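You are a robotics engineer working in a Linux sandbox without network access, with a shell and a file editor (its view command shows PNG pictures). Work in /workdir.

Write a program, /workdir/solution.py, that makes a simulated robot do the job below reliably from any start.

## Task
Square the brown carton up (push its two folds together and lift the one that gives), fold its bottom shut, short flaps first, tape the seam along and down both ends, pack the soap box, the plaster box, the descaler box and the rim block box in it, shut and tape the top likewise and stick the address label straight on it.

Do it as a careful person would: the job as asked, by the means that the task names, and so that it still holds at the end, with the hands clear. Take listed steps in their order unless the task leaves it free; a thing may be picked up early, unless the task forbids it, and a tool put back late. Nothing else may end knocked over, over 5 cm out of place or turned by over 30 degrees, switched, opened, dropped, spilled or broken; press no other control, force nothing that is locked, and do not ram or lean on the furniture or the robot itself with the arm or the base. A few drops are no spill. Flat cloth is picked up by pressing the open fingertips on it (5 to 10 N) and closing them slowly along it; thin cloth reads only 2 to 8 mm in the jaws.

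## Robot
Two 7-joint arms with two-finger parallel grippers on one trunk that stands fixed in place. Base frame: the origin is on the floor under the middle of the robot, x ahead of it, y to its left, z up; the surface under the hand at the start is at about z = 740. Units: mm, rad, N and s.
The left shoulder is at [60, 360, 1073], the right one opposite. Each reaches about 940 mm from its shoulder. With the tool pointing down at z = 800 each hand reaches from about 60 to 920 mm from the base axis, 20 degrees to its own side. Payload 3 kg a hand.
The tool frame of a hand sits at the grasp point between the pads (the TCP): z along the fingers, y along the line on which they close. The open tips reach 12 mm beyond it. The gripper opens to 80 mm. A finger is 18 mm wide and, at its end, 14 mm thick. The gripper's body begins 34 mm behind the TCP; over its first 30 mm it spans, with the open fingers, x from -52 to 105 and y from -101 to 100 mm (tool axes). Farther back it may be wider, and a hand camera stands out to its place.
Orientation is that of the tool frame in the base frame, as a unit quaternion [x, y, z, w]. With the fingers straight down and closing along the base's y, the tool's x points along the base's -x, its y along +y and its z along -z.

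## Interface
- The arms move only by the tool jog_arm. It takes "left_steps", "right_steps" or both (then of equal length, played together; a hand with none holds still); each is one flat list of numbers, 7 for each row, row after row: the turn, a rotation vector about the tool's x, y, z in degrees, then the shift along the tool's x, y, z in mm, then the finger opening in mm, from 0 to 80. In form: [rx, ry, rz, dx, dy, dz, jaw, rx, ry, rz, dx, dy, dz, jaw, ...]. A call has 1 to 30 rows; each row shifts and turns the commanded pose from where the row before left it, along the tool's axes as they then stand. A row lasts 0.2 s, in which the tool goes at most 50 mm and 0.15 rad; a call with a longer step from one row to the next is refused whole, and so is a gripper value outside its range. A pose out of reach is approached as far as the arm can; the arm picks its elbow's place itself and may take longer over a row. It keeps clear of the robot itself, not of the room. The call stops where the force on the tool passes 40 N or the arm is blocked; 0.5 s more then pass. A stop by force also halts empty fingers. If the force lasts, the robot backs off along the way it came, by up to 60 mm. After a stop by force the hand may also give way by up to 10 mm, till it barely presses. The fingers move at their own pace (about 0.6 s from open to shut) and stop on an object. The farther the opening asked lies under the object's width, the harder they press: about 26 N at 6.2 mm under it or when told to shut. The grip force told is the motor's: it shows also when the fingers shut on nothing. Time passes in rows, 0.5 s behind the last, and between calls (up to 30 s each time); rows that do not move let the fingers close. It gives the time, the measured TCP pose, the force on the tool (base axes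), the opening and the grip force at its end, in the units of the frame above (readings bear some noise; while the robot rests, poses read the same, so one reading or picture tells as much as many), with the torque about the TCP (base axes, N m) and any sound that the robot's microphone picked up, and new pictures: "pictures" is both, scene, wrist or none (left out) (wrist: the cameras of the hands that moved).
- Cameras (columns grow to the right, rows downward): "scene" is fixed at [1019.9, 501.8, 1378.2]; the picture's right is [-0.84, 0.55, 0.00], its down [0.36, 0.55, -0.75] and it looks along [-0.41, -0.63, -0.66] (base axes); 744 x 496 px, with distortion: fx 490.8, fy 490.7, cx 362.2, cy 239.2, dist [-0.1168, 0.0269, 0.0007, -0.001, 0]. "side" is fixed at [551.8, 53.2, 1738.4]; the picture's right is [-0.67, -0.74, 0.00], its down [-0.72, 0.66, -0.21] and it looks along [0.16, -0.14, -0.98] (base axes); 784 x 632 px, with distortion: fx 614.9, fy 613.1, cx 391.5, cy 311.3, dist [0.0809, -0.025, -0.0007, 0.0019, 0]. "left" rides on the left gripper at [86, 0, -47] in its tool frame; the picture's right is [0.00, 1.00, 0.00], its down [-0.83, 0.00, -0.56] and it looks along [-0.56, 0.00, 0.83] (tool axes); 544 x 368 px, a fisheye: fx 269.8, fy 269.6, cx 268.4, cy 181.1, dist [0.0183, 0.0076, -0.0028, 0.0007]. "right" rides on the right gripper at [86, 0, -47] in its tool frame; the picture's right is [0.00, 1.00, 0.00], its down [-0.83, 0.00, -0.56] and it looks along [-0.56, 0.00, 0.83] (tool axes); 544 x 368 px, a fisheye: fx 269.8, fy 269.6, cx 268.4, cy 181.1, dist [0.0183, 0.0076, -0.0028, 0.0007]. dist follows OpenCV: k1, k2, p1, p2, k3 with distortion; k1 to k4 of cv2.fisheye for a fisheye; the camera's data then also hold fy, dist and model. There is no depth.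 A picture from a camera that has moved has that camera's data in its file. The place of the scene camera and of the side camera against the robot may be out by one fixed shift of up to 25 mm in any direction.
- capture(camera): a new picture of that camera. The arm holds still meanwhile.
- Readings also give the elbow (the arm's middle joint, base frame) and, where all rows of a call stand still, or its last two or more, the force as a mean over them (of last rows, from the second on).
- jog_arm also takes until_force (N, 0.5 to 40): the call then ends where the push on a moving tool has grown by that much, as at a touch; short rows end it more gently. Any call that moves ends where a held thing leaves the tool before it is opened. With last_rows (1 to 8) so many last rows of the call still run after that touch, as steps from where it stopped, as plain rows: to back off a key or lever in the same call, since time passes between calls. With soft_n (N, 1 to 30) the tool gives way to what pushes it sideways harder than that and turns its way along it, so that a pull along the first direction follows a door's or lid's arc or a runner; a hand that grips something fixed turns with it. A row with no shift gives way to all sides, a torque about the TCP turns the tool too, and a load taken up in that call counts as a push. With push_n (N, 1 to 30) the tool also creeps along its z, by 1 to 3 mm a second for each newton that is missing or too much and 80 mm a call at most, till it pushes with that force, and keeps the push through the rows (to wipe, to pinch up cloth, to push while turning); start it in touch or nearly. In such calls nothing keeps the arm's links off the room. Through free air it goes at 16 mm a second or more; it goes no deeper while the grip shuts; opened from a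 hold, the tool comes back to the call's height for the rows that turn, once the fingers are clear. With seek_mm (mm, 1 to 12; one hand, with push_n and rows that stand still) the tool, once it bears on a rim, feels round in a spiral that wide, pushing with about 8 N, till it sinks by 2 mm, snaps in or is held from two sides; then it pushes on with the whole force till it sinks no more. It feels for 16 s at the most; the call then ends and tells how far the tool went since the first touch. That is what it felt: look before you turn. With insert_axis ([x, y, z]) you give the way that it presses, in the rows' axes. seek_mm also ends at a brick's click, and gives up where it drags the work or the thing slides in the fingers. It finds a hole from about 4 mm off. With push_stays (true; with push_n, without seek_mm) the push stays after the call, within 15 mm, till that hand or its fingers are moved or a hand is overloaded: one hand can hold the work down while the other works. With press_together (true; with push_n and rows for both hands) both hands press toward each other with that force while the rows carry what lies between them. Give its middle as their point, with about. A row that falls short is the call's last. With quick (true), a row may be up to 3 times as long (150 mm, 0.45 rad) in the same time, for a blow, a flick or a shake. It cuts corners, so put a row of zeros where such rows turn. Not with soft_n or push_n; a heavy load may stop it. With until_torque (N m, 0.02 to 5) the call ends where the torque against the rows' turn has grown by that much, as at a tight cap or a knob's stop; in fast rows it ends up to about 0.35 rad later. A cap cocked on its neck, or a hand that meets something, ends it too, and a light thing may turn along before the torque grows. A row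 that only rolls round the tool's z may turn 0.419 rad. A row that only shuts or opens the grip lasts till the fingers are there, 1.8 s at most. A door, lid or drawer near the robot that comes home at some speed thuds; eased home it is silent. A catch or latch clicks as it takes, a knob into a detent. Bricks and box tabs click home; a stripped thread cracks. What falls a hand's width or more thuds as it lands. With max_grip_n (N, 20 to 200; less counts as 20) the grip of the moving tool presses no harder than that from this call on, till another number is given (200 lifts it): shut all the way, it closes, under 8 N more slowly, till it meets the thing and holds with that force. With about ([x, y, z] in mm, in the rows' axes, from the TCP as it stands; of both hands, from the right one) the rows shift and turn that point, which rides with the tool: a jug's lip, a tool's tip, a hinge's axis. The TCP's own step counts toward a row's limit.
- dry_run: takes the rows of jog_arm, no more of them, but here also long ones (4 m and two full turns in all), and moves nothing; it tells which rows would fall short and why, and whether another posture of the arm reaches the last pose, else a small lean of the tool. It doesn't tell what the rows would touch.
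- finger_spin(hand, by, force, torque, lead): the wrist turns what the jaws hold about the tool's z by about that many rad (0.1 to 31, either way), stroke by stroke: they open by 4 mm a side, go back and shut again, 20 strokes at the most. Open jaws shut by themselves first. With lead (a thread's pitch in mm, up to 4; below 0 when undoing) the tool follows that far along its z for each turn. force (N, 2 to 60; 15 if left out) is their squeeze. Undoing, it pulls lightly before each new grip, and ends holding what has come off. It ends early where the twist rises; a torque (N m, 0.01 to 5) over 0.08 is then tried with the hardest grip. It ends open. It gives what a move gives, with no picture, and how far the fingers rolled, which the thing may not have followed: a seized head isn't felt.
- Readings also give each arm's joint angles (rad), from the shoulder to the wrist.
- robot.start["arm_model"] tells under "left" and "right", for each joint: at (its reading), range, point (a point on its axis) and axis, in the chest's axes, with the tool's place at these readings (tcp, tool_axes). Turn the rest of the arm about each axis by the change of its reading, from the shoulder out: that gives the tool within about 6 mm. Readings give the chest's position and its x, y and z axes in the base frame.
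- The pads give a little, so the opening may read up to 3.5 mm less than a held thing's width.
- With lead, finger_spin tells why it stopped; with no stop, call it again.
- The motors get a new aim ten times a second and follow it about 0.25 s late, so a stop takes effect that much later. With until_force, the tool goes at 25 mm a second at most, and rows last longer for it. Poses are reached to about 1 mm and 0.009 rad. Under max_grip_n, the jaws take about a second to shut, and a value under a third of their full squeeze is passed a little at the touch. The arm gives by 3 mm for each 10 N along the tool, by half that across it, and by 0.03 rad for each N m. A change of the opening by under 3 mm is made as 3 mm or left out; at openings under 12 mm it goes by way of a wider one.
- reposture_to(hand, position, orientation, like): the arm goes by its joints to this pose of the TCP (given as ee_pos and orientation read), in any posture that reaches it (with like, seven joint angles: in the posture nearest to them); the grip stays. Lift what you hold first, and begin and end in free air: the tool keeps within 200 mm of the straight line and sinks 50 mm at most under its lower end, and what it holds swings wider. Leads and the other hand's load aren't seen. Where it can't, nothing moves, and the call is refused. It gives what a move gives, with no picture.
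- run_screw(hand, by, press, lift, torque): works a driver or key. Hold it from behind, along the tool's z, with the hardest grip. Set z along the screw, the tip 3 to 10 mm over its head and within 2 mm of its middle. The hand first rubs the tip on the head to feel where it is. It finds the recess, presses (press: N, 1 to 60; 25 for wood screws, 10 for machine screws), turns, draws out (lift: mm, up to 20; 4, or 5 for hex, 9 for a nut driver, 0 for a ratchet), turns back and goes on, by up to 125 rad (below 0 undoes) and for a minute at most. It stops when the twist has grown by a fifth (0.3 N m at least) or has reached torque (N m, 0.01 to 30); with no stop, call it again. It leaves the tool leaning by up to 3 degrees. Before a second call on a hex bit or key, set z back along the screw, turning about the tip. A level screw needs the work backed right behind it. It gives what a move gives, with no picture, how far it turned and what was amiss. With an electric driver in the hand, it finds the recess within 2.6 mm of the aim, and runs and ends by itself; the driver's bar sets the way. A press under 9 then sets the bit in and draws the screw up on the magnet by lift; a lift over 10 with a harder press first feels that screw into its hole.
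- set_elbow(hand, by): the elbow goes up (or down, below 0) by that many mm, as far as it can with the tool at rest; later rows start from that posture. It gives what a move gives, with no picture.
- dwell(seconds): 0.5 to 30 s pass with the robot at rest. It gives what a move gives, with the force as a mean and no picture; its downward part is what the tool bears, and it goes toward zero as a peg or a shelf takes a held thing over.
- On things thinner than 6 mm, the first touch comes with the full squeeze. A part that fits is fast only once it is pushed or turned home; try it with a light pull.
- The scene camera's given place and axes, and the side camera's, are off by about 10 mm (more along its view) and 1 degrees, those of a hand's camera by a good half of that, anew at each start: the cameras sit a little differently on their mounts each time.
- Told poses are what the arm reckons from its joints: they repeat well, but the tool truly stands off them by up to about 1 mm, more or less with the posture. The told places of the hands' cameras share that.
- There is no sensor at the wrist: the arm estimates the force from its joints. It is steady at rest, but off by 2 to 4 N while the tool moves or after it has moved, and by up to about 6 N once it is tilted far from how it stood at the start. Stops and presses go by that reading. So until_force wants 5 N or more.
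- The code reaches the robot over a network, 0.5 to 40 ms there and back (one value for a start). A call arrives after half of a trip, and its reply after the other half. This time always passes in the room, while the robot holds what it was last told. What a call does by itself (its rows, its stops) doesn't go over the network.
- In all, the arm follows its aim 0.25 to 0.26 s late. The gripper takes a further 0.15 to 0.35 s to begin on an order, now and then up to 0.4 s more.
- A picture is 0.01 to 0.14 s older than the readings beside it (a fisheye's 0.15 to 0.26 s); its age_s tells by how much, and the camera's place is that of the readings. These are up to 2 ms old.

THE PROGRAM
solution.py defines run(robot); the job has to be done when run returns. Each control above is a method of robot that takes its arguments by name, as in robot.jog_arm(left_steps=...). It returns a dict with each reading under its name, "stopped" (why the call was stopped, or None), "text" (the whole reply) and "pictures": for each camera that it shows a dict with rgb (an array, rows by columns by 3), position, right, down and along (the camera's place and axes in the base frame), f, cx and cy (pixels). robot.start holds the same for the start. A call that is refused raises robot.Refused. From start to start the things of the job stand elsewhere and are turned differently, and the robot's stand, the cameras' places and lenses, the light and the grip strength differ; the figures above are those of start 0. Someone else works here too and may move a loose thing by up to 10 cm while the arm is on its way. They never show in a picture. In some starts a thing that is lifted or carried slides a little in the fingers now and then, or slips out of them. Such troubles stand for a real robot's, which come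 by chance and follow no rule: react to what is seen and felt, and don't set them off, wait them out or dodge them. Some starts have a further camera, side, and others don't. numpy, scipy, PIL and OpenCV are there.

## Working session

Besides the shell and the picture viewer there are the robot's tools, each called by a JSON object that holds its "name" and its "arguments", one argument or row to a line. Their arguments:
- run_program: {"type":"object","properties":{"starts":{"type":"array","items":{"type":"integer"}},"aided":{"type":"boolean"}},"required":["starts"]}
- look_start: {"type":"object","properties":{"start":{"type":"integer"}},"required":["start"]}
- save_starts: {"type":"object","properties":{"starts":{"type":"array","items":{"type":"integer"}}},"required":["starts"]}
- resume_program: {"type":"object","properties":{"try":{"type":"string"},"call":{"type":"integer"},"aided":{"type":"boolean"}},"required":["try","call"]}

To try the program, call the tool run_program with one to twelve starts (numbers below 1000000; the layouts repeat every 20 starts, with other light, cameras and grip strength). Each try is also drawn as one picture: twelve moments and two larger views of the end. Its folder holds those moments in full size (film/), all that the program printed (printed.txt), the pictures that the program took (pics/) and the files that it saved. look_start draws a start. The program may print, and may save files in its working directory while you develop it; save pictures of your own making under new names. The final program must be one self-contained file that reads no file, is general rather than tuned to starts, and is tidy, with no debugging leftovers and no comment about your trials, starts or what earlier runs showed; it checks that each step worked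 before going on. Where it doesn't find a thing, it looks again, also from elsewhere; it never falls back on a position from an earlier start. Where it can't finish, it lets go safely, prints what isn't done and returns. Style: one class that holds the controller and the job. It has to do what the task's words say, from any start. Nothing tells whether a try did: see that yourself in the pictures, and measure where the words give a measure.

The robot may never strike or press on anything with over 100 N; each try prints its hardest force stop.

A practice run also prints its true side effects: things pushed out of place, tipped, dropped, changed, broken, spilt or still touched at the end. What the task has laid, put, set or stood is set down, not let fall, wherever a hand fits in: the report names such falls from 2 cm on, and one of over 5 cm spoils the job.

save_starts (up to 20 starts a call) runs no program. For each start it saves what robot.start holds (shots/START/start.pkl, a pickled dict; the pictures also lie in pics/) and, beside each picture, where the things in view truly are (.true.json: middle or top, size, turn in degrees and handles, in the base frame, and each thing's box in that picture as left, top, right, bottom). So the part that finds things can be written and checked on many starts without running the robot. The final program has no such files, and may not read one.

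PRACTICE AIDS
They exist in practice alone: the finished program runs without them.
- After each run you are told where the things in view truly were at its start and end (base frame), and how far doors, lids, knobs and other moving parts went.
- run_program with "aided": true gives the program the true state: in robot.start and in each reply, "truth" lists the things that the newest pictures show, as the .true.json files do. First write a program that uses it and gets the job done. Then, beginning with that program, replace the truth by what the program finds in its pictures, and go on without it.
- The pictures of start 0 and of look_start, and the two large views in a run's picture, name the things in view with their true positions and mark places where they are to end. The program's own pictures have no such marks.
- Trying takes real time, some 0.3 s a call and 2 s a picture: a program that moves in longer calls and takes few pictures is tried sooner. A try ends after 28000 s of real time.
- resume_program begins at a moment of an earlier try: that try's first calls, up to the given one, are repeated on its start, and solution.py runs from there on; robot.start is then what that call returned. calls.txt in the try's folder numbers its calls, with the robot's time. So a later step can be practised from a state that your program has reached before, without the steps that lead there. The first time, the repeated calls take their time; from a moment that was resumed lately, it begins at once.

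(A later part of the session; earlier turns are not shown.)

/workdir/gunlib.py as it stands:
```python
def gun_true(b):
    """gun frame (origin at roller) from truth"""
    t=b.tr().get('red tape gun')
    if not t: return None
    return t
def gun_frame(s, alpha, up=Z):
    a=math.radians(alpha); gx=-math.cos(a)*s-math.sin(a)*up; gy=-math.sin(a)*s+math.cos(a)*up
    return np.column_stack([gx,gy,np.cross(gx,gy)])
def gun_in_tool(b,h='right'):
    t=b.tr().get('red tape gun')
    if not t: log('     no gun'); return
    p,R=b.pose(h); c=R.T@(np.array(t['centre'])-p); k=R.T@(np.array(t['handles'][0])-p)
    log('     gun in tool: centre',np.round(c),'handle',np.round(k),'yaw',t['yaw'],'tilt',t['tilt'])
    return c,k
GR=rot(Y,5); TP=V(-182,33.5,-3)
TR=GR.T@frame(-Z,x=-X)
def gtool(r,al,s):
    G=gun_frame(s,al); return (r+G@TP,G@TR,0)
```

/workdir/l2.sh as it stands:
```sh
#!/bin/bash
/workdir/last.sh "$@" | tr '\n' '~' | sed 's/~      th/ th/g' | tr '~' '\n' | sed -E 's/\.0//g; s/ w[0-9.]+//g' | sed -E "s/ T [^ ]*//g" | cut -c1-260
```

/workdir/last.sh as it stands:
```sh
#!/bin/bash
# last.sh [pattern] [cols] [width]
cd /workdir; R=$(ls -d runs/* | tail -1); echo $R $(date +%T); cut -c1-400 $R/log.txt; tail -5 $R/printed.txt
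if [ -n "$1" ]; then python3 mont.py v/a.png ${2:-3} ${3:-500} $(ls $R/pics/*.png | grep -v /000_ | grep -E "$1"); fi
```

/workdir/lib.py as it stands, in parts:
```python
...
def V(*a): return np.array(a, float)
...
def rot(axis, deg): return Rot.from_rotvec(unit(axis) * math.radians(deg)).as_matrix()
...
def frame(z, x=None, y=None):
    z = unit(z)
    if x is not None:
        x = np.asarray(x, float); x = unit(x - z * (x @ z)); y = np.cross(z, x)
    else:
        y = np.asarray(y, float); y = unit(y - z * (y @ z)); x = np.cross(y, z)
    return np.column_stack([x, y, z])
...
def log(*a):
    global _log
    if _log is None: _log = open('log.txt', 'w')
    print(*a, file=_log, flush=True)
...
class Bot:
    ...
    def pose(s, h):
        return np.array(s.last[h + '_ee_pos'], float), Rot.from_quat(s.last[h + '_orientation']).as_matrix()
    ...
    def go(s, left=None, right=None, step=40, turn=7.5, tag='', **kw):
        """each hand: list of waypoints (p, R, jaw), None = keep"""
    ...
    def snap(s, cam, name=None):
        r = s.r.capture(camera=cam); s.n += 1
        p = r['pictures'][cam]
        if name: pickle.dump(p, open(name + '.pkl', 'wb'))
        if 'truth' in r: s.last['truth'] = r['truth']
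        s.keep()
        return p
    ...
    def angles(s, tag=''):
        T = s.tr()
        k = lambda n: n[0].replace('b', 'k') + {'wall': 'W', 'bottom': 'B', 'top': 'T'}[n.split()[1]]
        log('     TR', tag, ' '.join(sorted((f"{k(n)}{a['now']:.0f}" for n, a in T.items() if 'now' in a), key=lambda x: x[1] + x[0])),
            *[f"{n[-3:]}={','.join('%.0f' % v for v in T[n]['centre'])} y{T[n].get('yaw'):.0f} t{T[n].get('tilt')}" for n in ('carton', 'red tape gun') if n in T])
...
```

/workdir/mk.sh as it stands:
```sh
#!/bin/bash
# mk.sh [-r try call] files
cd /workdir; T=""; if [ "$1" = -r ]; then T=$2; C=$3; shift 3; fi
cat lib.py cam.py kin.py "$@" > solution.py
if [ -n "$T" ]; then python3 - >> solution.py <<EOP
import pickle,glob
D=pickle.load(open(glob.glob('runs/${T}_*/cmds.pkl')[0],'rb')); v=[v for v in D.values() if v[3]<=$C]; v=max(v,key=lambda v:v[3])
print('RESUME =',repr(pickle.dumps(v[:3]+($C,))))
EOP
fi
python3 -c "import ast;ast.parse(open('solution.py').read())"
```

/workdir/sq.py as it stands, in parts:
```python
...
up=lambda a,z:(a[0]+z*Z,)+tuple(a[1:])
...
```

```bash
cd /workdir; ./l2.sh 'scene|side|left' 3 620
```

```text
runs/040_start8 00:03:43
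[76] 162s up | r 888,-229,1080 err 2,-1,2/1 F 2.9,-1.4,-5.5
     gun in tool: centre [-45.  18.  -4.] handle [47. -1. -5.] yaw -167 tilt 85
[76] 162s  | l 636,-160,949 err -0,-3,10/0 F -3.2,-0.1,16.4
[77] 165s up | r 888,-230,1102 err 2,-1,2/1 F 2.4,-0.1,-4.8
     gun in tool: centre [-45.  18.  -4.] handle [47. -0. -4.] yaw -168 tilt 85
[77] 165s  | l 636,-160,949 err -0,-3,10/0 F -3.2,0.1,16.1
[79] 168s corner | r 840,-213,1125 err 3,-1,2/2 F 5.2,-1.2,-2.3
     gun in tool: centre [-46.  18.  -5.] handle [47. -1. -2.] yaw -73 tilt 83
[79] 168s  | l 636,-160,949 err -0,-2,10/0 F -3.6,0.8,16.6
     TR  fB86 kB85 lB90 rB90 kT-1 rT1 kW92 rW88 ton=737,-88,876 y161 t90 gun=857,-228,1081 y-73 t83
[81] 172s top | r 783,-192,1126 err 3,-0,3/2 F 5.2,-1.8,-2.2
     gun in tool: centre [-43.  28.  -5.] handle [ 44. -10.  -2.] yaw -36 tilt 84
[81] 172s  | l 636,-160,949 err -0,-3,10/0 F -2.9,0.1,15.8
     TR  fB86 kB85 lB90 rB90 kT-1 rT1 kW92 rW88 ton=737,-88,876 y161 t90 gun=813,-212,1089 y-36 t84
[83] 175s top | r 739,-175,1129 err 3,2,7/1 F 0.5,-0.8,4.9
     gun in tool: centre [-42.  31.  -5.] handle [ 42. -13.  -1.] yaw -34 tilt 83
[83] 175s  | l 636,-160,948 err -0,-2,9/1 F -2.1,-0.1,14
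[84] 178s top | r 701,-162,1129 err 3,1,6/1 F 1.1,-1.3,5.5
     gun in tool: centre [-43.  31.  -6.] handle [ 42. -12.  -1.] yaw -35 tilt 82
[84] 178s  | l 636,-160,948 err -0,-2,9/1 F -2.1,-0.1,14.1
     TR  fB87 kB86 lB90 rB90 fT9 kT-1 rT1 kW92 rW88 ton=737,-88,876 y161 t90 gun=735,-184,1094 y-35 t82
```

View /workdir/v/a.png

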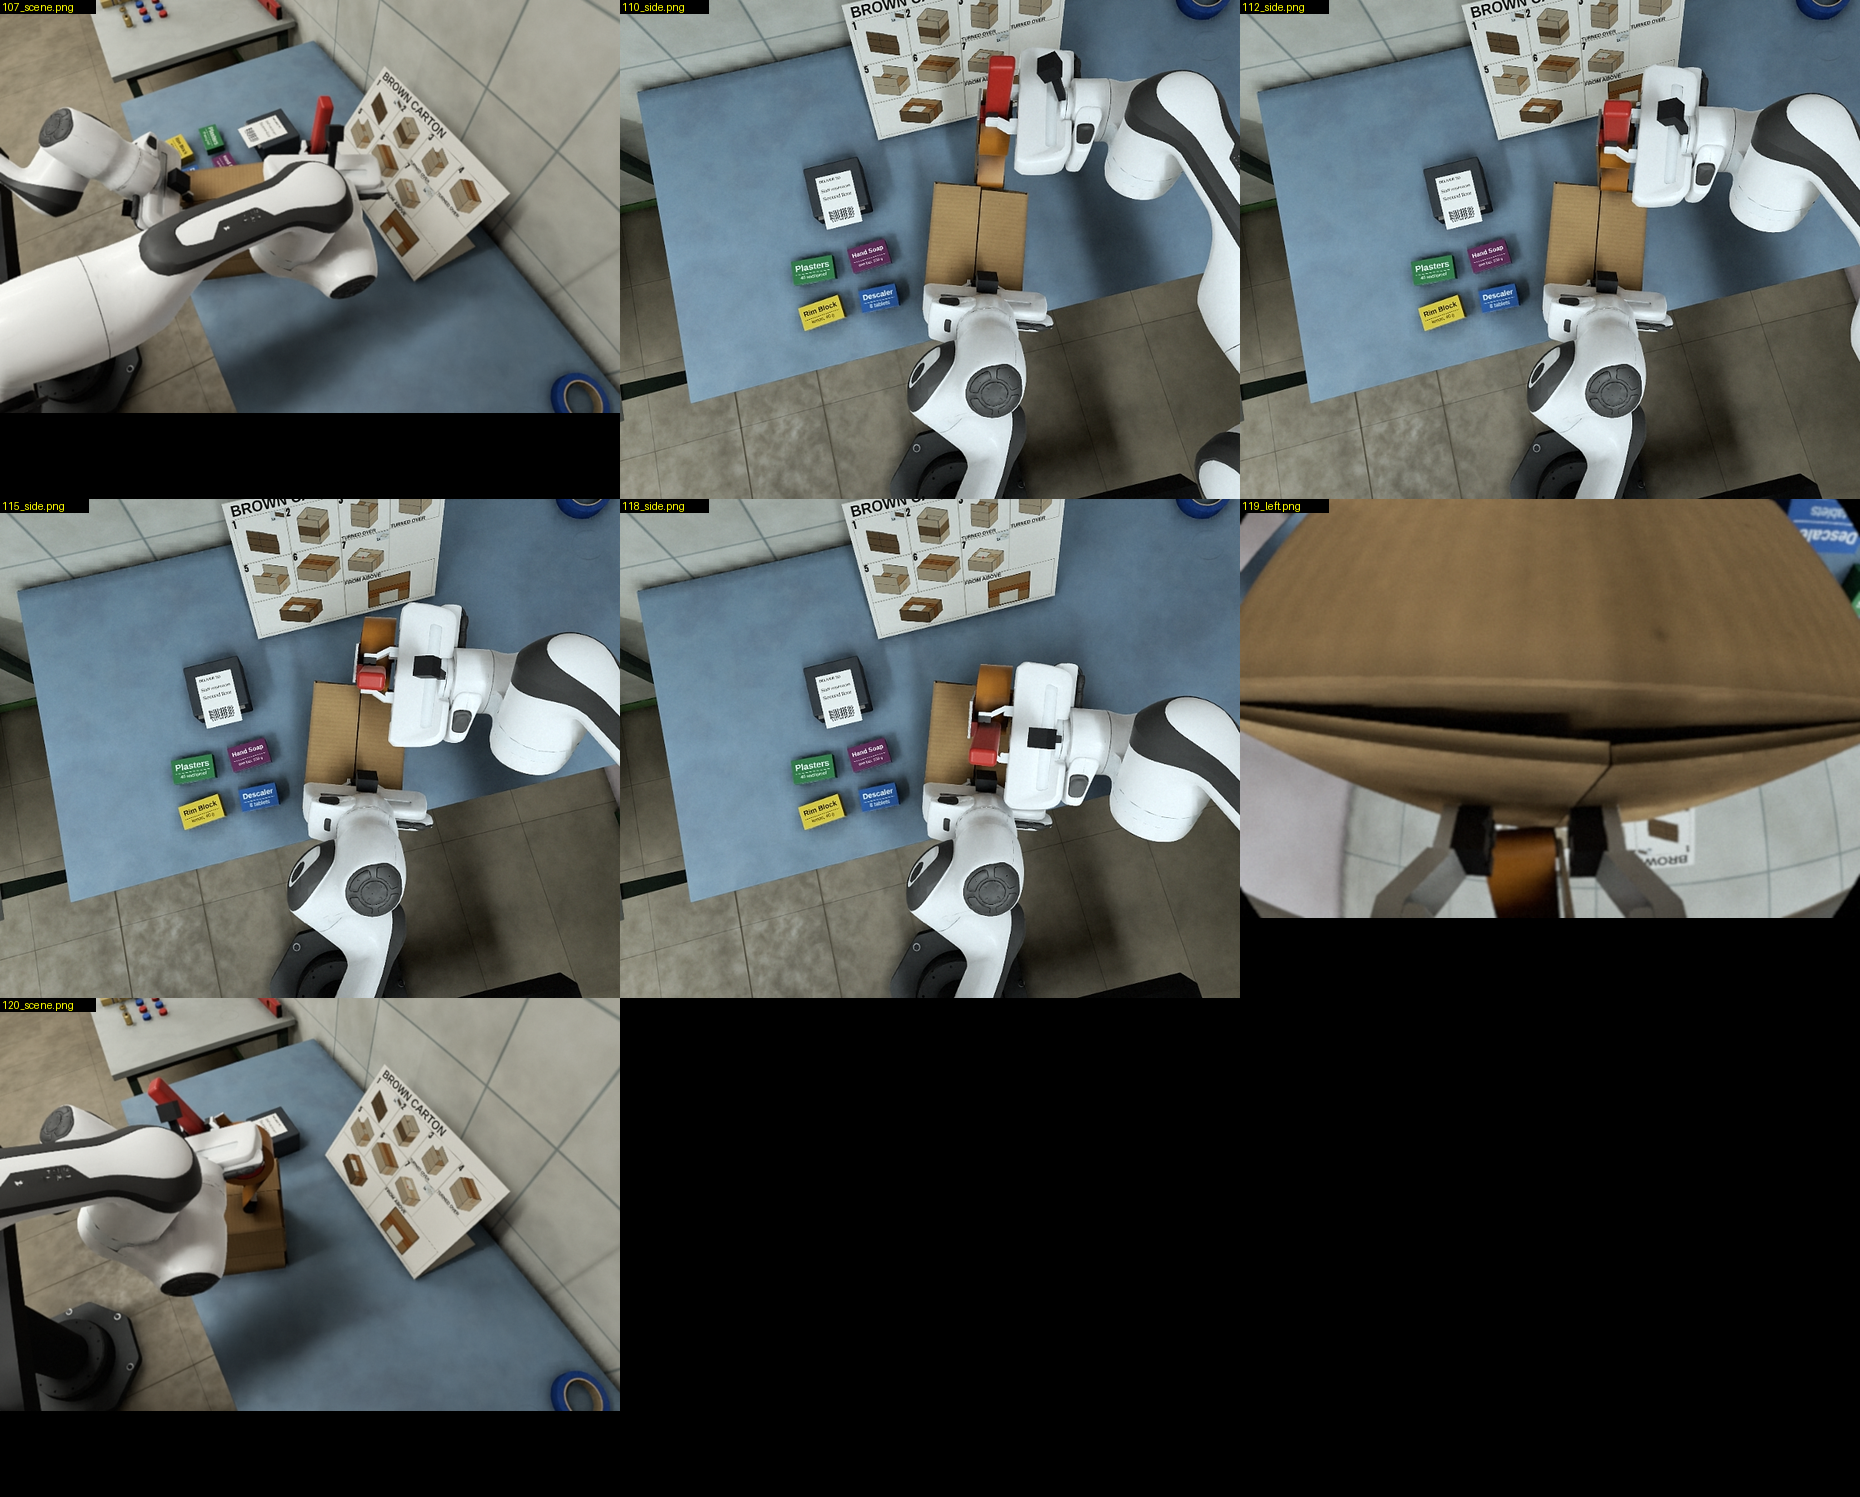

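```bash
cd /workdir; python3 -c "
from PIL import Image
a=Image.open('runs/040_start8/pics/120_scene.png').crop((220,160,400,360)).resize((720,800),Image.BICUBIC)
b=Image.open('runs/040_start8/pics/118_side.png').crop((370,180,550,380)).resize((720,800),Image.BICUBIC)
c=Image.new('RGB',(1440,800));c.paste(a,(0,0));c.paste(b,(720,0));c.save('v/a.png')"
```

```text
(no output)
```

View /workdir/v/a.png

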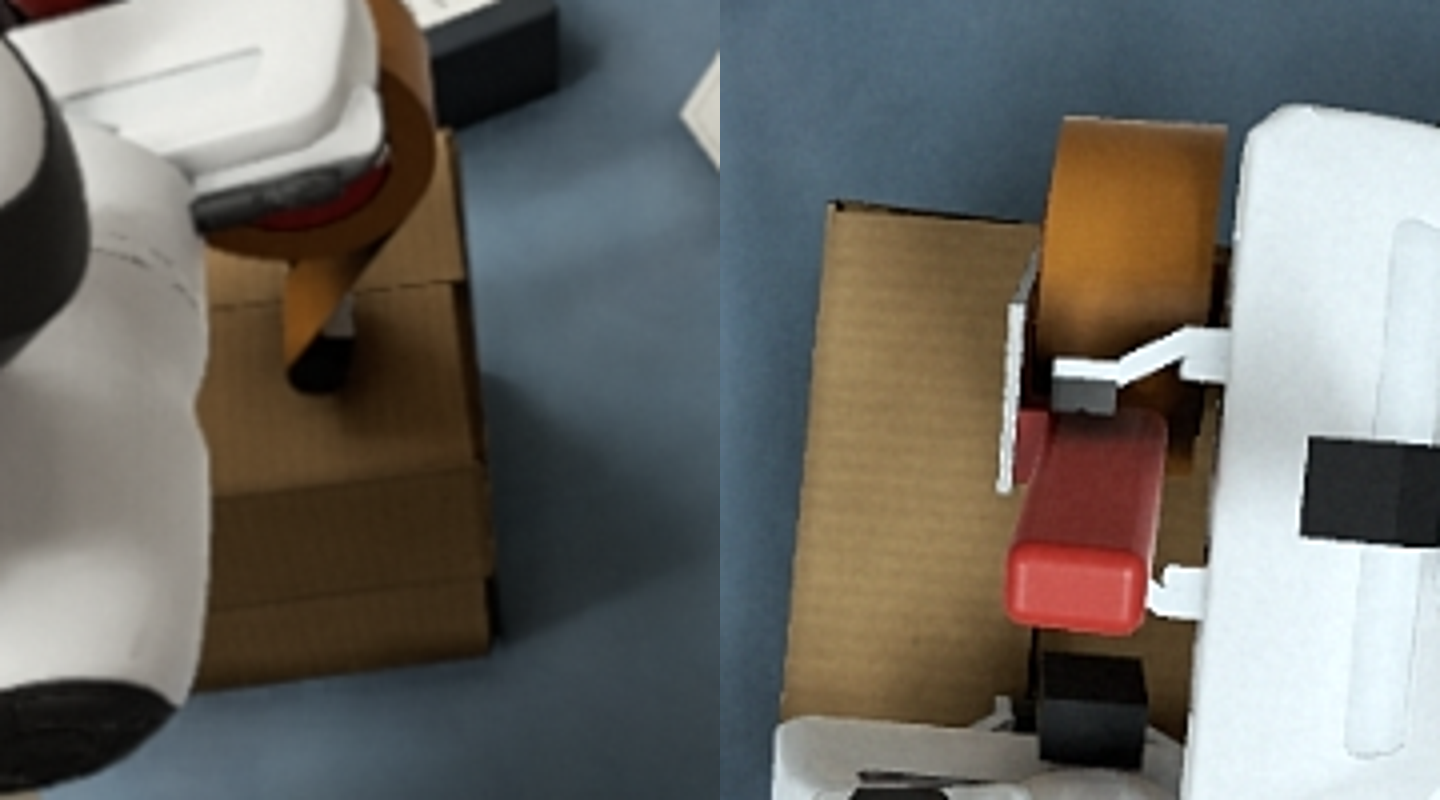

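```bash
cd /workdir; sed -i 's/^GR=rot(Y,5)/GR=rot(Y,-1)/' gunlib.py
cat > e15.py <<'EOF'
def main(robot):
    b = Bot(robot); rim=186; c=b.mem['c']; a=b.mem['a']; n=np.cross(Z,a)
    T=lambda x,z,al,y=0: gtool(c+a*x+n*y+Z*(rim+3.5+z),al,-a)
    def st(tag,*W,step=4,pic=None):
        b.go(right=[T(*w) for w in W],step=step,turn=3,tag=tag); gun_in_tool(b)
        if pic: b.snap(pic)
    b.go(left=up(b.cmd['left'],-7),step=2,tag='more'); b.angles()
    st('near',(145,-50,100))
    st('touch',(126,-50,100),step=2)
    st('up',(126,-25,100),(126,-3,100),pic='side')
    st('corner',(127,8,97),(124,13,93),(118,12,90),(110,9,88)); b.angles()
    st('top',(70,8,84),pic='scene'); b.angles()
    st('top',(30,6,82))
    st('top',(-10,4,82),pic='scene'); b.angles(); b.snap('left')
EOF
./mk.sh -r 039 74 sq.py fl.py gunlib.py e15.py
cat > crop.py <<'EOF'
import sys,glob
from PIL import Image
R=sorted(glob.glob('/workdir/runs/*'))[-1]; box=tuple(map(int,sys.argv[2].split(','))); k=float(sys.argv[3]); cols=int(sys.argv[4]) if len(sys.argv)>4 else 4
F=[f for f in sorted(glob.glob(R+'/pics/*'+sys.argv[1]+'.png')) if '/000_' not in f]
if len(sys.argv)>5: F=F[-int(sys.argv[5]):]
I=[Image.open(f).crop(box) for f in F]; w,h=int(I[0].width*k),int(I[0].height*k)
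o=Image.new('RGB',(w*min(cols,len(I)),h*((len(I)+cols-1)//cols)))
for i,m in enumerate(I): o.paste(m.resize((w,h),Image.BICUBIC),(i%cols*w,i//cols*h))
o.save('/workdir/v/a.png'); print([f[-13:] for f in F])
EOF
```

```text
(no output)
```

{"name": "resume_program", "arguments": {
  "try": "039_start8",
  "call": 74,
  "aided": true
}}

```text
start 8: the program ran to its end; ended at 179 s after 12 calls; force stops 0; side effects: supplies back bottom is still touched; supplies front bottom is still touched; supplies gun is still touched; picture: runs/041_start8/film.png
truly, at the start (base frame, mm): brown carton middle [760.0, -165.0, 742.0], turned -90.0 degrees; soap box middle [770.0, 40.0, 755.0], turned -87.0 degrees; brown carton inside top [715.0, -165.0, 828.0], turned -90.0 degrees; plaster box middle [770.0, 165.0, 753.0], turned -94.0 degrees; descaler box middle [675.0, 40.0, 757.0], turned -92.0 degrees; rim block box middle [675.0, 165.0, 756.0], turned -85.0 degrees; address label middle [895.0, 70.0, 815.0], turned -90.0 degrees; brown carton back bottom flap middle [666.0, -335.0, 752.0], turned to 0.0 degrees (shut 90.0, open 0.0); brown carton right bottom flap middle [670.0, -370.0, 745.0], turned to -0.0 degrees (shut 90.0, open 0.0); brown carton back wall middle [760.0, -335.0, 752.0], turned to 178.0 degrees (shut 90.0, open 0.0); brown carton front bottom flap middle [666.0, -165.0, 742.0], turned to 0.0 degrees (shut 90.0, open 0.0); brown carton right wall middle [760.0, -370.0, 745.0], turned to 2.0 degrees (shut 90.0, open 0.0); brown carton left bottom flap middle [670.0, -130.0, 749.0], turned to 0.0 degrees (shut 90.0, open 0.0); brown carton left wall middle [760.0, -130.0, 749.0], turned to 2.0 degrees (shut 90.0, open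 0.0); label feeder middle [921.0, 70.0, 777.0], turned -90.0 degrees; brown carton back top flap middle [854.0, -335.0, 752.0], turned to 0.0 degrees (shut 90.0, open 0.0)
truly, at the end (base frame, mm): brown carton middle [737.0, -89.0, 876.0], turned 161.0 degrees; soap box middle [770.0, 40.0, 755.0], turned -87.0 degrees; brown carton inside top [708.0, -170.0, 921.0], turned 161.0 degrees; plaster box middle [770.0, 165.0, 753.0], turned -94.0 degrees; descaler box middle [675.0, 40.0, 757.0], turned -92.0 degrees; rim block box middle [675.0, 165.0, 756.0], turned -85.0 degrees; address label middle [895.0, 70.0, 815.0], turned -90.0 degrees; brown carton right bottom flap middle [630.0, -144.0, 923.0], turned to 90.4 degrees (shut 90.0, open 0.0); brown carton back bottom flap middle [687.0, -209.0, 927.0], turned to 90.3 degrees (shut 90.0, open 0.0); red tape gun middle [742.0, -179.0, 1089.0], turned -17.0 degrees; brown carton right wall middle [590.0, -129.0, 876.0], turned to 87.7 degrees (shut 90.0, open 0.0); brown carton front bottom flap middle [722.0, -129.0, 926.0], turned to 90.3 degrees (shut 90.0, open 0.0); brown carton back wall middle [673.0, -250.0, 876.0], turned to 92.3 degrees (shut 90.0, open 0.0); brown carton left bottom flap middle [779.0, -194.0, 923.0], turned to 90.0 degrees (shut 90.0, open 0.0); brown carton right top flap middle [591.0, -129.0, 786.0], turned to 1.3 degrees (shut 90.0, open 0.0); brown carton back top flap middle [672.0, -251.0, 783.0], turned to -0.6 degrees (shut 90.0, open 0.0)
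truly, parts that move: brown carton back bottom flap turns from 90 (shut) to 0 (open) degrees: 0 at the start, 0 to 90.3 on the way, 90.3 at the end; brown carton right bottom flap turns from 90 (shut) to 0 (open) degrees: -0 at the start, -0 to 90.4 on the way, 90.4 at the end; brown carton back wall turns from 90 (shut) to 0 (open) degrees: 178 at the start, 92.2 to 178 on the way, 92.3 at the end; brown carton front bottom flap turns from 90 (shut) to 0 (open) degrees: 0 at the start, 0 to 90.3 on the way, 90.3 at the end; brown carton right wall turns from 90 (shut) to 0 (open) degrees: 2 at the start, 2 to 87.7 on the way, 87.7 at the end; brown carton left bottom flap turns from 90 (shut) to 0 (open) degrees: 0 at the start, 0 to 90 on the way, 90 at the end; brown carton left wall turns from 90 (shut) to 0 (open) degrees: 2 at the start, 2 to 87.7 on the way, 87.7 at the end; brown carton back top flap turns from 90 (shut) to 0 (open) degrees: 0 at the start, -0.9 to 0 on the way, -0.6 at the end
```

```bash
cd /workdir; ./l2.sh; python3 crop.py scene 220,160,400,360 3 2 2
```

```text
runs/041_start8 00:06:49
[75] 159s more | l 636,-160,948 err -0,-3,16/1 F -4.7,1.4,23.7
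     TR  fB87 kB86 lB90 rB90 kT-1 rT1 kW92 rW88 ton=737,-88,876 y161 t90 gun=916,-246,1007 y-175 t86
[76] 160s near | r 906,-235,1054 F 0.3,-0.4,-4.5
     gun in tool: centre [-45.  17.  -4.] handle [48. -0. -4.] yaw 153 tilt 91
[77] 163s touch | r 889,-230,1055 err 2,-1,2/1 F 5.3,-1.4,-4.1
     gun in tool: centre [-46.  18.  -4.] handle [47. -1. -4.] yaw 149 tilt 92
[78] 166s up | r 889,-230,1101 err 3,-1,1/1 F 3.6,-1.1,-4.8
     ! heard: rip, rip
     gun in tool: centre [-45.  19.  -3.] handle [48. -1. -4.] yaw 150 tilt 91
[80] 170s corner | r 838,-212,1122 err 2,-0,1/1 F 5.2,-1.3,-3.2
     ! heard: rip, rip
     gun in tool: centre [-46.  21.  -4.] handle [47. -4. -4.] yaw -7 tilt 92
     TR  fB87 kB86 lB90 rB90 kT-0 rT1 kW92 rW88 ton=737,-89,876 y161 t90 gun=859,-222,1078 y-7 t92
[81] 174s top | r 788,-195,1124 err 3,-1,2/2 F 6.3,-2.3,-2.7
     gun in tool: centre [-42.  30.  -4.] handle [ 43. -12.  -4.] yaw -14 tilt 92
     TR  fB87 kB86 lB90 rB90 kT-0 rT1 kW92 rW88 ton=737,-89,876 y161 t90 gun=821,-208,1086 y-14 t92
[83] 176s top | r 743,-177,1126 err 1,2,6/2 F 1.7,-0.3,5.7
     gun in tool: centre [-41.  36.  -3.] handle [ 39. -16.  -5.] yaw -16 tilt 92
[84] 179s top | r 706,-163,1124 err 2,3,6/2 F 1.9,0.1,8.2
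     ! heard: rip, rip
     gun in tool: centre [-42.  33.  -4.] handle [ 41. -13.  -4.] yaw -17 tilt 91
     TR  fB90 kB90 lB90 rB90 kT-1 rT1 kW92 rW88 ton=737,-89,876 y161 t90 gun=742,-179,1089 y-17 t91
['115_scene.png', '118_scene.png']
```

View /workdir/v/a.png

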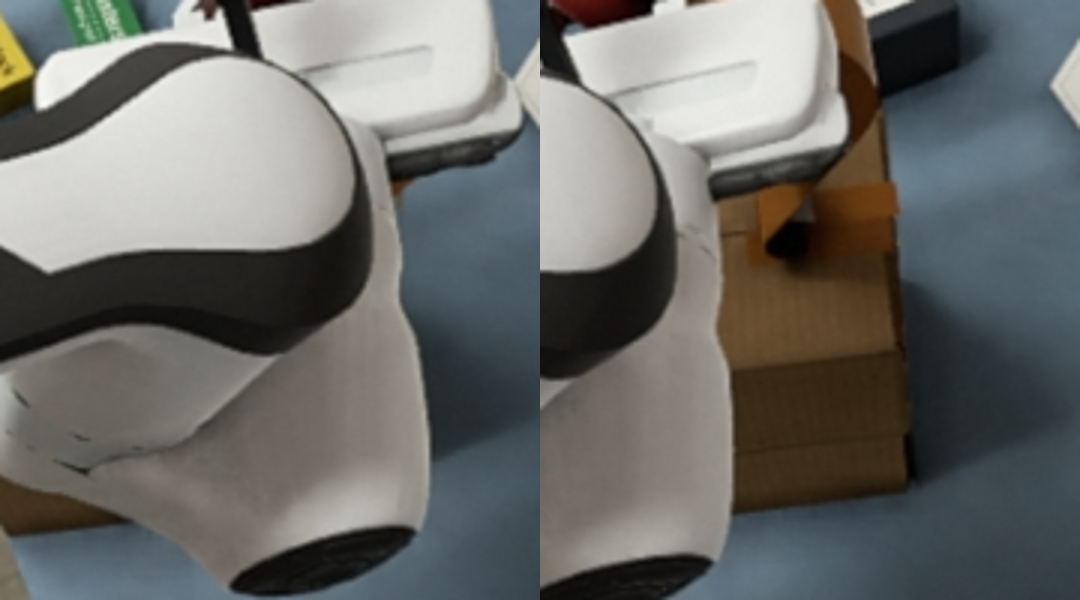

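```bash
cd /workdir
cat > e15.py <<'EOF'
def main(robot):
    b = Bot(robot); rim=186; c=b.mem['c']; a=b.mem['a']; n=np.cross(Z,a)
    T=lambda x,z,al,y=0: gtool(c+a*x+n*y+Z*(rim+3.5+z),al,-a)
    def st(tag,*W,step=4,pic=None):
        b.go(right=[T(*w) for w in W],step=step,turn=3,tag=tag); gun_in_tool(b)
        if pic: b.snap(pic)
    b.go(left=up(b.cmd['left'],-3),step=2,tag='more')
    st('near',(145,-50,100))
    st('touch',(127,-50,100),step=2)
    st('up',(127,-25,100),(127,-3,100))
    st('corner',(128,8,97),(126,16,93),(120,19,90),(110,18,86)); b.angles()
    st('press',(106,8,82),step=2,pic='side'); b.angles()
    st('top',(70,5,80))
    st('top',(30,5,80))
    st('top',(-5,5,80),pic='scene'); b.angles(); b.snap('left')
    RL=rot(a,-45)@frame(-Z,x=n); L=lambda z,x=10,y=48:(c+a*x+n*y+Z*(rim+3.5+z)-RL@V(9,0,12),RL,80)
    p,R,j=*b.cmd['left'],24
    b.go(left=[(p+Z*25,R,j)],step=5,tag='left up',pictures='scene'); b.angles()
    b.go(left=[(p+Z*60-a*40+n*30,R,j),(c-a*110+n*170+Z*(rim+90),rot(a,-30)@frame(-Z,x=n-a),80),L(50,10,80),L(8)],tag='hop')
    b.go(left=L(-6),step=3,tag='hold2',pictures='scene'); b.angles()
    st('top',(-50,5,70))
    st('top',(-90,6,55))
    st('top',(-116,7,44),pic='scene'); b.angles()
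    st('corner',(-124,7,42),(-130,2,42),(-131,-6,42),step=3)
    st('down',(-130,-30,42)); st('down',(-130,-55,42),pic='scene'); b.angles(); b.snap('side')
EOF
./mk.sh -r 039 74 sq.py fl.py gunlib.py e15.py
```

```text
(no output)
```

{"name": "resume_program", "arguments": {
  "try": "039_start8",
  "call": 74,
  "aided": true
}}

```text
start 8: the program ran to its end; ended at 207 s after 24 calls; force stops 0; side effects: supplies front bottom is still touched; supplies gun is still touched; picture: runs/042_start8/film.png
truly, at the start (base frame, mm): brown carton middle [760.0, -165.0, 742.0], turned -90.0 degrees; soap box middle [770.0, 40.0, 755.0], turned -87.0 degrees; brown carton inside top [715.0, -165.0, 828.0], turned -90.0 degrees; plaster box middle [770.0, 165.0, 753.0], turned -94.0 degrees; descaler box middle [675.0, 40.0, 757.0], turned -92.0 degrees; rim block box middle [675.0, 165.0, 756.0], turned -85.0 degrees; address label middle [895.0, 70.0, 815.0], turned -90.0 degrees; brown carton back bottom flap middle [666.0, -335.0, 752.0], turned to 0.0 degrees (shut 90.0, open 0.0); brown carton right bottom flap middle [670.0, -370.0, 745.0], turned to -0.0 degrees (shut 90.0, open 0.0); brown carton back wall middle [760.0, -335.0, 752.0], turned to 178.0 degrees (shut 90.0, open 0.0); brown carton front bottom flap middle [666.0, -165.0, 742.0], turned to 0.0 degrees (shut 90.0, open 0.0); brown carton right wall middle [760.0, -370.0, 745.0], turned to 2.0 degrees (shut 90.0, open 0.0); brown carton left bottom flap middle [670.0, -130.0, 749.0], turned to 0.0 degrees (shut 90.0, open 0.0); brown carton left wall middle [760.0, -130.0, 749.0], turned to 2.0 degrees (shut 90.0, open 0.0); label feeder middle [921.0, 70.0, 777.0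], turned -90.0 degrees; brown carton back top flap middle [854.0, -335.0, 752.0], turned to 0.0 degrees (shut 90.0, open 0.0)
truly, at the end (base frame, mm): brown carton middle [736.0, -90.0, 876.0], turned 161.0 degrees; soap box middle [770.0, 40.0, 755.0], turned -87.0 degrees; brown carton inside top [707.0, -171.0, 921.0], turned 161.0 degrees; plaster box middle [770.0, 165.0, 753.0], turned -94.0 degrees; descaler box middle [675.0, 40.0, 757.0], turned -92.0 degrees; rim block box middle [675.0, 165.0, 756.0], turned -85.0 degrees; address label middle [895.0, 70.0, 815.0], turned -90.0 degrees; brown carton front bottom flap middle [722.0, -130.0, 926.0], turned to 90.3 degrees (shut 90.0, open 0.0); red tape gun middle [518.0, -103.0, 1031.0], turned -20.0 degrees; brown carton left bottom flap middle [779.0, -195.0, 923.0], turned to 90.0 degrees (shut 90.0, open 0.0); brown carton back bottom flap middle [687.0, -210.0, 927.0], turned to 90.3 degrees (shut 90.0, open 0.0); brown carton right bottom flap middle [630.0, -145.0, 923.0], turned to 90.0 degrees (shut 90.0, open 0.0); brown carton left wall middle [819.0, -211.0, 876.0], turned to 87.7 degrees (shut 90.0, open 0.0); brown carton back wall middle [672.0, -251.0, 876.0], turned to 92.3 degrees (shut 90.0, open 0.0); brown carton right wall middle [589.0, -130.0, 876.0], turned to 87.7 degrees (shut 90.0, open 0.0); brown carton left top flap middle [819.0, -211.0, 786.0], turned to 0.0 degrees (shut 90.0, open 0.0)
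truly, parts that move: brown carton back bottom flap turns from 90 (shut) to 0 (open) degrees: 0 at the start, 0 to 90.3 on the way, 90.3 at the end; brown carton right bottom flap turns from 90 (shut) to 0 (open) degrees: -0 at the start, -0 to 90.2 on the way, 90 at the end; brown carton back wall turns from 90 (shut) to 0 (open) degrees: 178 at the start, 92.3 to 178 on the way, 92.3 at the end; brown carton front bottom flap turns from 90 (shut) to 0 (open) degrees: 0 at the start, 0 to 90.3 on the way, 90.3 at the end; brown carton right wall turns from 90 (shut) to 0 (open) degrees: 2 at the start, 2 to 87.7 on the way, 87.7 at the end; brown carton left bottom flap turns from 90 (shut) to 0 (open) degrees: 0 at the start, 0 to 90 on the way, 90 at the end; brown carton left wall turns from 90 (shut) to 0 (open) degrees: 2 at the start, 2 to 87.7 on the way, 87.7 at the end; brown carton back top flap turns from 90 (shut) to 0 (open) degrees: 0 at the start, -1 to 0 on the way, -0.8 at the end
```

```bash
cd /workdir; ./l2.sh; python3 crop.py scene 60,100,420,400 1.5 3
```

```text
runs/042_start8 00:10:17
[75] 158s more | l 636,-160,949 err -0,-3,13/1 F -3.5,0.2,19.4
[76] 159s near | r 905,-234,1055 err 1,1,2/0 F 0.6,0.2,-3.8
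     gun in tool: centre [-45.  17.  -4.] handle [49.  1. -4.] yaw 153 tilt 91
[77] 161s touch | r 890,-229,1055 err 2,-0,2/2 F 3.8,-2.3,-3.9
     gun in tool: centre [-45.  18.  -4.] handle [48. -1. -4.] yaw 151 tilt 91
[78] 164s up | r 890,-229,1101 err 2,-0,1/1 F 3.4,-1.1,-4.4
     ! heard: rip
     gun in tool: centre [-45.  18.  -4.] handle [48. -1. -4.] yaw 152 tilt 91
[79] 169s corner | r 830,-209,1136 err 1,0,4/1 F 1.9,-1.7,2.7
     ! heard: rip, rip
     gun in tool: centre [-46.  18.  -3.] handle [48. -0. -4.] yaw 0 tilt 91
     TR  fB87 kB86 lB90 rB90 kT-1 rT1 kW92 rW88 ton=737,-88,876 y161 t90 gun=849,-218,1091 y0 t91
[80] 172s press | r 815,-202,1130 err 1,2,8/0 F 1.7,-0.4,10.9
     gun in tool: centre [-46.  17.  -5.] handle [48. -0. -3.] yaw -15 tilt 91
     TR  fB90 kB90 lB90 rB90 kT-1 rT1 kW92 rW88 ton=737,-88,876 y161 t90 gun=836,-213,1087 y-15 t91
[82] 174s top | r 775,-189,1130 err 2,1,11/1 F 3.1,0,19.4
     ! heard: rip, rip
     gun in tool: centre [-45.  18.  -4.] handle [48. -0. -3.] yaw -18 tilt 90
[83] 177s top | r 738,-175,1130 err 2,2,11/1 F 3.8,-0.7,18.5
     ! heard: rip, rip
     gun in tool: centre [-45.  18.  -5.] handle [48. -1. -3.] yaw -20 tilt 90
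[84] 179s top | r 705,-164,1130 err 2,2,10/1 F 4.2,-0.3,18.8
     ! heard: rip
     gun in tool: centre [-45.  17.  -5.] handle [48.  0. -3.] yaw -20 tilt 90
     TR  fB90 kB90 lB90 rB90 kT-1 rT1 kW92 rW88 ton=737,-88,876 y161 t90 gun=728,-176,1089 y-20 t90
[87] 181s left up | l 636,-158,962 F -1,2,-3.1
     TR  fB90 kB90 lB90 rB90 kT-1 rT1 kW92 rW88 ton=737,-88,876 y161 t90 gun=729,-176,1089 y-20 t90
[88] 186s hop | l 730,-126,954 err -1,-1,2/0 F 1.1,4.7,-3.8
     ! heard: rip
[89] 187s hold2 | l 730,-127,944 err -0,-1,5/0 F 2.1,2.8,4.3
     TR  fB90 kB90 lB90 rB90 lT0 kW92 lW88 rW88 ton=736,-89,876 y161 t90 gun=728,-176,1089 y-21 t90
[90] 192s top | r 632,-139,1122 err 2,1,5/1 F 2.3,-0.7,7.2
     ! heard: rip
     gun in tool: centre [-43.  21.  -5.] handle [49. -4. -2.] yaw -20 tilt 90
[91] 197s top | r 550,-111,1106 err 2,1,2/1 F 0.3,-0.6,2
     ! heard: rip, rip
     gun in tool: centre [-43.  19.  -5.] handle [49. -2. -2.] yaw -20 tilt 90
[92] 200s top | r 497,-92,1090 err 3,1,3/1 F 0.2,0,1.2
     ! heard: rip, rip
     gun in tool: centre [-44.  19.  -5.] handle [49. -1. -2.] yaw -20 tilt 90
     TR  fB90 kB90 lB90 rB90 lT0 kW92 lW88 rW88 ton=736,-90,876 y161 t90 gun=538,-111,1073 y-20 t90
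[94] 203s corner | r 477,-85,1075 err 1,3,5/1 F -1,1.6,7.1
     gun in tool: centre [-42.  22.  -5.] handle [49. -4. -2.] yaw -20 tilt 90
[95] 205s down | r 478,-85,1051 err 2,3,5/2 F 0.1,0.2,6
     ! heard: rip
     gun in tool: centre [-36.  27.  -5.] handle [ 50. -13.  -2.] yaw -20 tilt 90
[96] 207s down | r 478,-84,1026 err 2,3,5/3 F -1.6,0.4,10.9
     gun in tool: centre [-31.  31.  -5.] handle [ 50. -19.  -3.] yaw -20 tilt 90
     TR  fB90 kB90 lB90 rB90 lT0 kW92 lW88 rW88 ton=736,-90,876 y161 t90 gun=518,-103,1031 y-20 t90
['107_scene.png', '120_scene.png', '122_scene.png', '124_scene.png', '129_scene.png', '133_scene.png']
```

View /workdir/v/a.png

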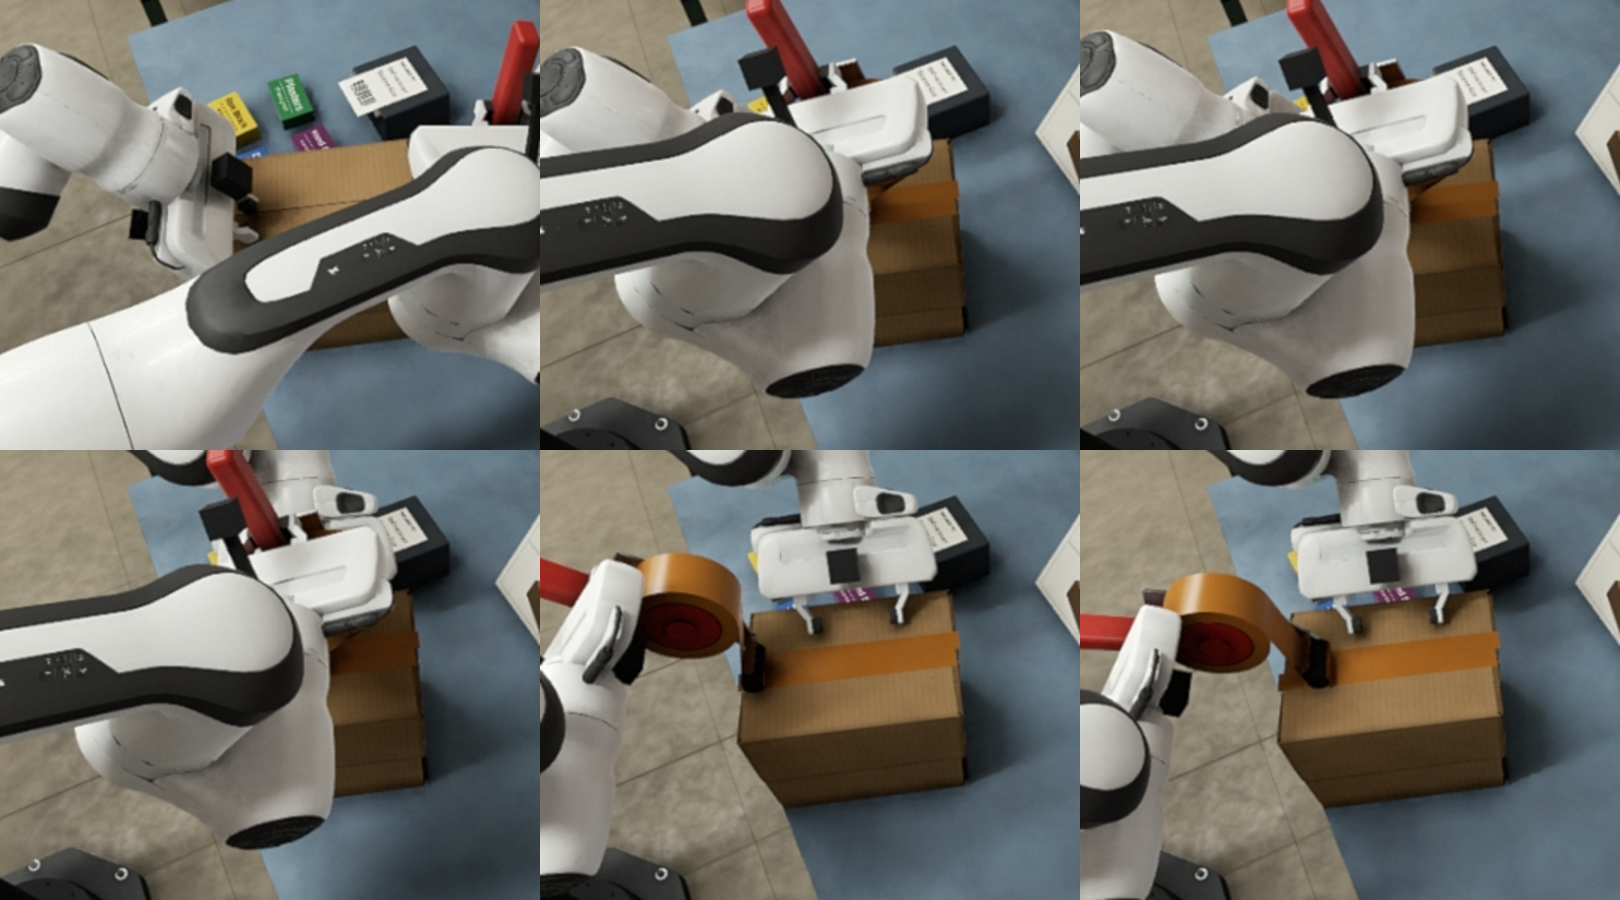

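```bash
cd /workdir
cat > e15.py <<'EOF'
def main(robot):
    b = Bot(robot); rim=186; c=b.mem['c']; a=b.mem['a']; n=np.cross(Z,a)
    T=lambda x,z,al,y=0: gtool(c+a*x+n*y+Z*(rim+3.5+z),al,-a)
    def st(tag,*W,step=4,pic=None,**k):
        b.go(right=[T(*w) for w in W],step=step,turn=3,tag=tag,**k); gun_in_tool(b)
        if pic: b.snap(pic)
    st('out',(-130,12,42),(-150,12,42),pic='scene')
    st('low',(-152,-8,42))
    st('touch',(-125,-8,42),step=2,until_force=5,pic='scene')
    x=(b.pose('right')[0]-T(0,-8,42)[0])@a; log('x',x)
    b.cmd['right']=(b.cmd['right'][0],T(0,0,42)[1])
    for z in range(-18,-80,-10): st(f'z{z}',(x+1,z,42))
    b.snap('scene'); b.angles()
    st('off',(x-15,-78,42)); st('off',(x-50,-60,42),pic='scene'); b.angles()
    st('off',(x-50,60,60),step=20,pic='scene'); b.angles()
EOF
./mk.sh -r 042 92 sq.py fl.py gunlib.py e15.py
```

```text
(no output)
```

{"name": "resume_program", "arguments": {
  "try": "042_start8",
  "call": 92,
  "aided": true
}}

```text
start 8: the program ran to its end; ended at 222 s after 18 calls; force stops 0; side effects: supplies front bottom is still touched; supplies gun is still touched; picture: runs/043_start8/film.png
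truly, at the start (base frame, mm): brown carton middle [760.0, -165.0, 742.0], turned -90.0 degrees; soap box middle [770.0, 40.0, 755.0], turned -87.0 degrees; brown carton inside top [715.0, -165.0, 828.0], turned -90.0 degrees; plaster box middle [770.0, 165.0, 753.0], turned -94.0 degrees; descaler box middle [675.0, 40.0, 757.0], turned -92.0 degrees; rim block box middle [675.0, 165.0, 756.0], turned -85.0 degrees; address label middle [895.0, 70.0, 815.0], turned -90.0 degrees; brown carton back bottom flap middle [666.0, -335.0, 752.0], turned to 0.0 degrees (shut 90.0, open 0.0); brown carton right bottom flap middle [670.0, -370.0, 745.0], turned to -0.0 degrees (shut 90.0, open 0.0); brown carton back wall middle [760.0, -335.0, 752.0], turned to 178.0 degrees (shut 90.0, open 0.0); brown carton front bottom flap middle [666.0, -165.0, 742.0], turned to 0.0 degrees (shut 90.0, open 0.0); brown carton right wall middle [760.0, -370.0, 745.0], turned to 2.0 degrees (shut 90.0, open 0.0); brown carton left bottom flap middle [670.0, -130.0, 749.0], turned to 0.0 degrees (shut 90.0, open 0.0); brown carton left wall middle [760.0, -130.0, 749.0], turned to 2.0 degrees (shut 90.0, open 0.0); label feeder middle [921.0, 70.0, 777.0], turned -90.0 degrees; brown carton back top flap middle [854.0, -335.0, 752.0], turned to 0.0 degrees (shut 90.0, open 0.0)
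truly, at the end (base frame, mm): brown carton middle [739.0, -89.0, 876.0], turned 163.0 degrees; soap box middle [770.0, 40.0, 755.0], turned -87.0 degrees; brown carton inside top [715.0, -172.0, 921.0], turned 163.0 degrees; plaster box middle [770.0, 165.0, 753.0], turned -94.0 degrees; descaler box middle [675.0, 40.0, 757.0], turned -92.0 degrees; rim block box middle [675.0, 165.0, 756.0], turned -85.0 degrees; address label middle [895.0, 70.0, 815.0], turned -90.0 degrees; brown carton front bottom flap middle [727.0, -130.0, 927.0], turned to 90.3 degrees (shut 90.0, open 0.0); red tape gun middle [519.0, -103.0, 1134.0], turned -20.0 degrees; brown carton left bottom flap middle [787.0, -192.0, 923.0], turned to 90.0 degrees (shut 90.0, open 0.0); brown carton back bottom flap middle [696.0, -212.0, 927.0], turned to 90.2 degrees (shut 90.0, open 0.0); brown carton right bottom flap middle [636.0, -150.0, 923.0], turned to 90.0 degrees (shut 90.0, open 0.0); brown carton left wall middle [828.0, -206.0, 876.0], turned to 87.7 degrees (shut 90.0, open 0.0); brown carton back wall middle [684.0, -253.0, 876.0], turned to 92.3 degrees (shut 90.0, open 0.0); brown carton right wall middle [595.0, -136.0, 876.0], turned to 87.7 degrees (shut 90.0, open 0.0); brown carton left top flap middle [828.0, -206.0, 786.0], turned to 0.0 degrees (shut 90.0, open 0.0)
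truly, parts that move: brown carton back bottom flap turns from 90 (shut) to 0 (open) degrees: 0 at the start, 0 to 90.3 on the way, 90.2 at the end; brown carton right bottom flap turns from 90 (shut) to 0 (open) degrees: -0 at the start, -0 to 90.2 on the way, 90 at the end; brown carton back wall turns from 90 (shut) to 0 (open) degrees: 178 at the start, 92.2 to 178 on the way, 92.3 at the end; brown carton front bottom flap turns from 90 (shut) to 0 (open) degrees: 0 at the start, 0 to 90.3 on the way, 90.3 at the end; brown carton right wall turns from 90 (shut) to 0 (open) degrees: 2 at the start, 2 to 87.8 on the way, 87.7 at the end; brown carton left bottom flap turns from 90 (shut) to 0 (open) degrees: 0 at the start, 0 to 90 on the way, 90 at the end; brown carton left wall turns from 90 (shut) to 0 (open) degrees: 2 at the start, 2 to 87.8 on the way, 87.7 at the end; brown carton back top flap turns from 90 (shut) to 0 (open) degrees: 0 at the start, -1 to 0 on the way, -0.8 at the end
```

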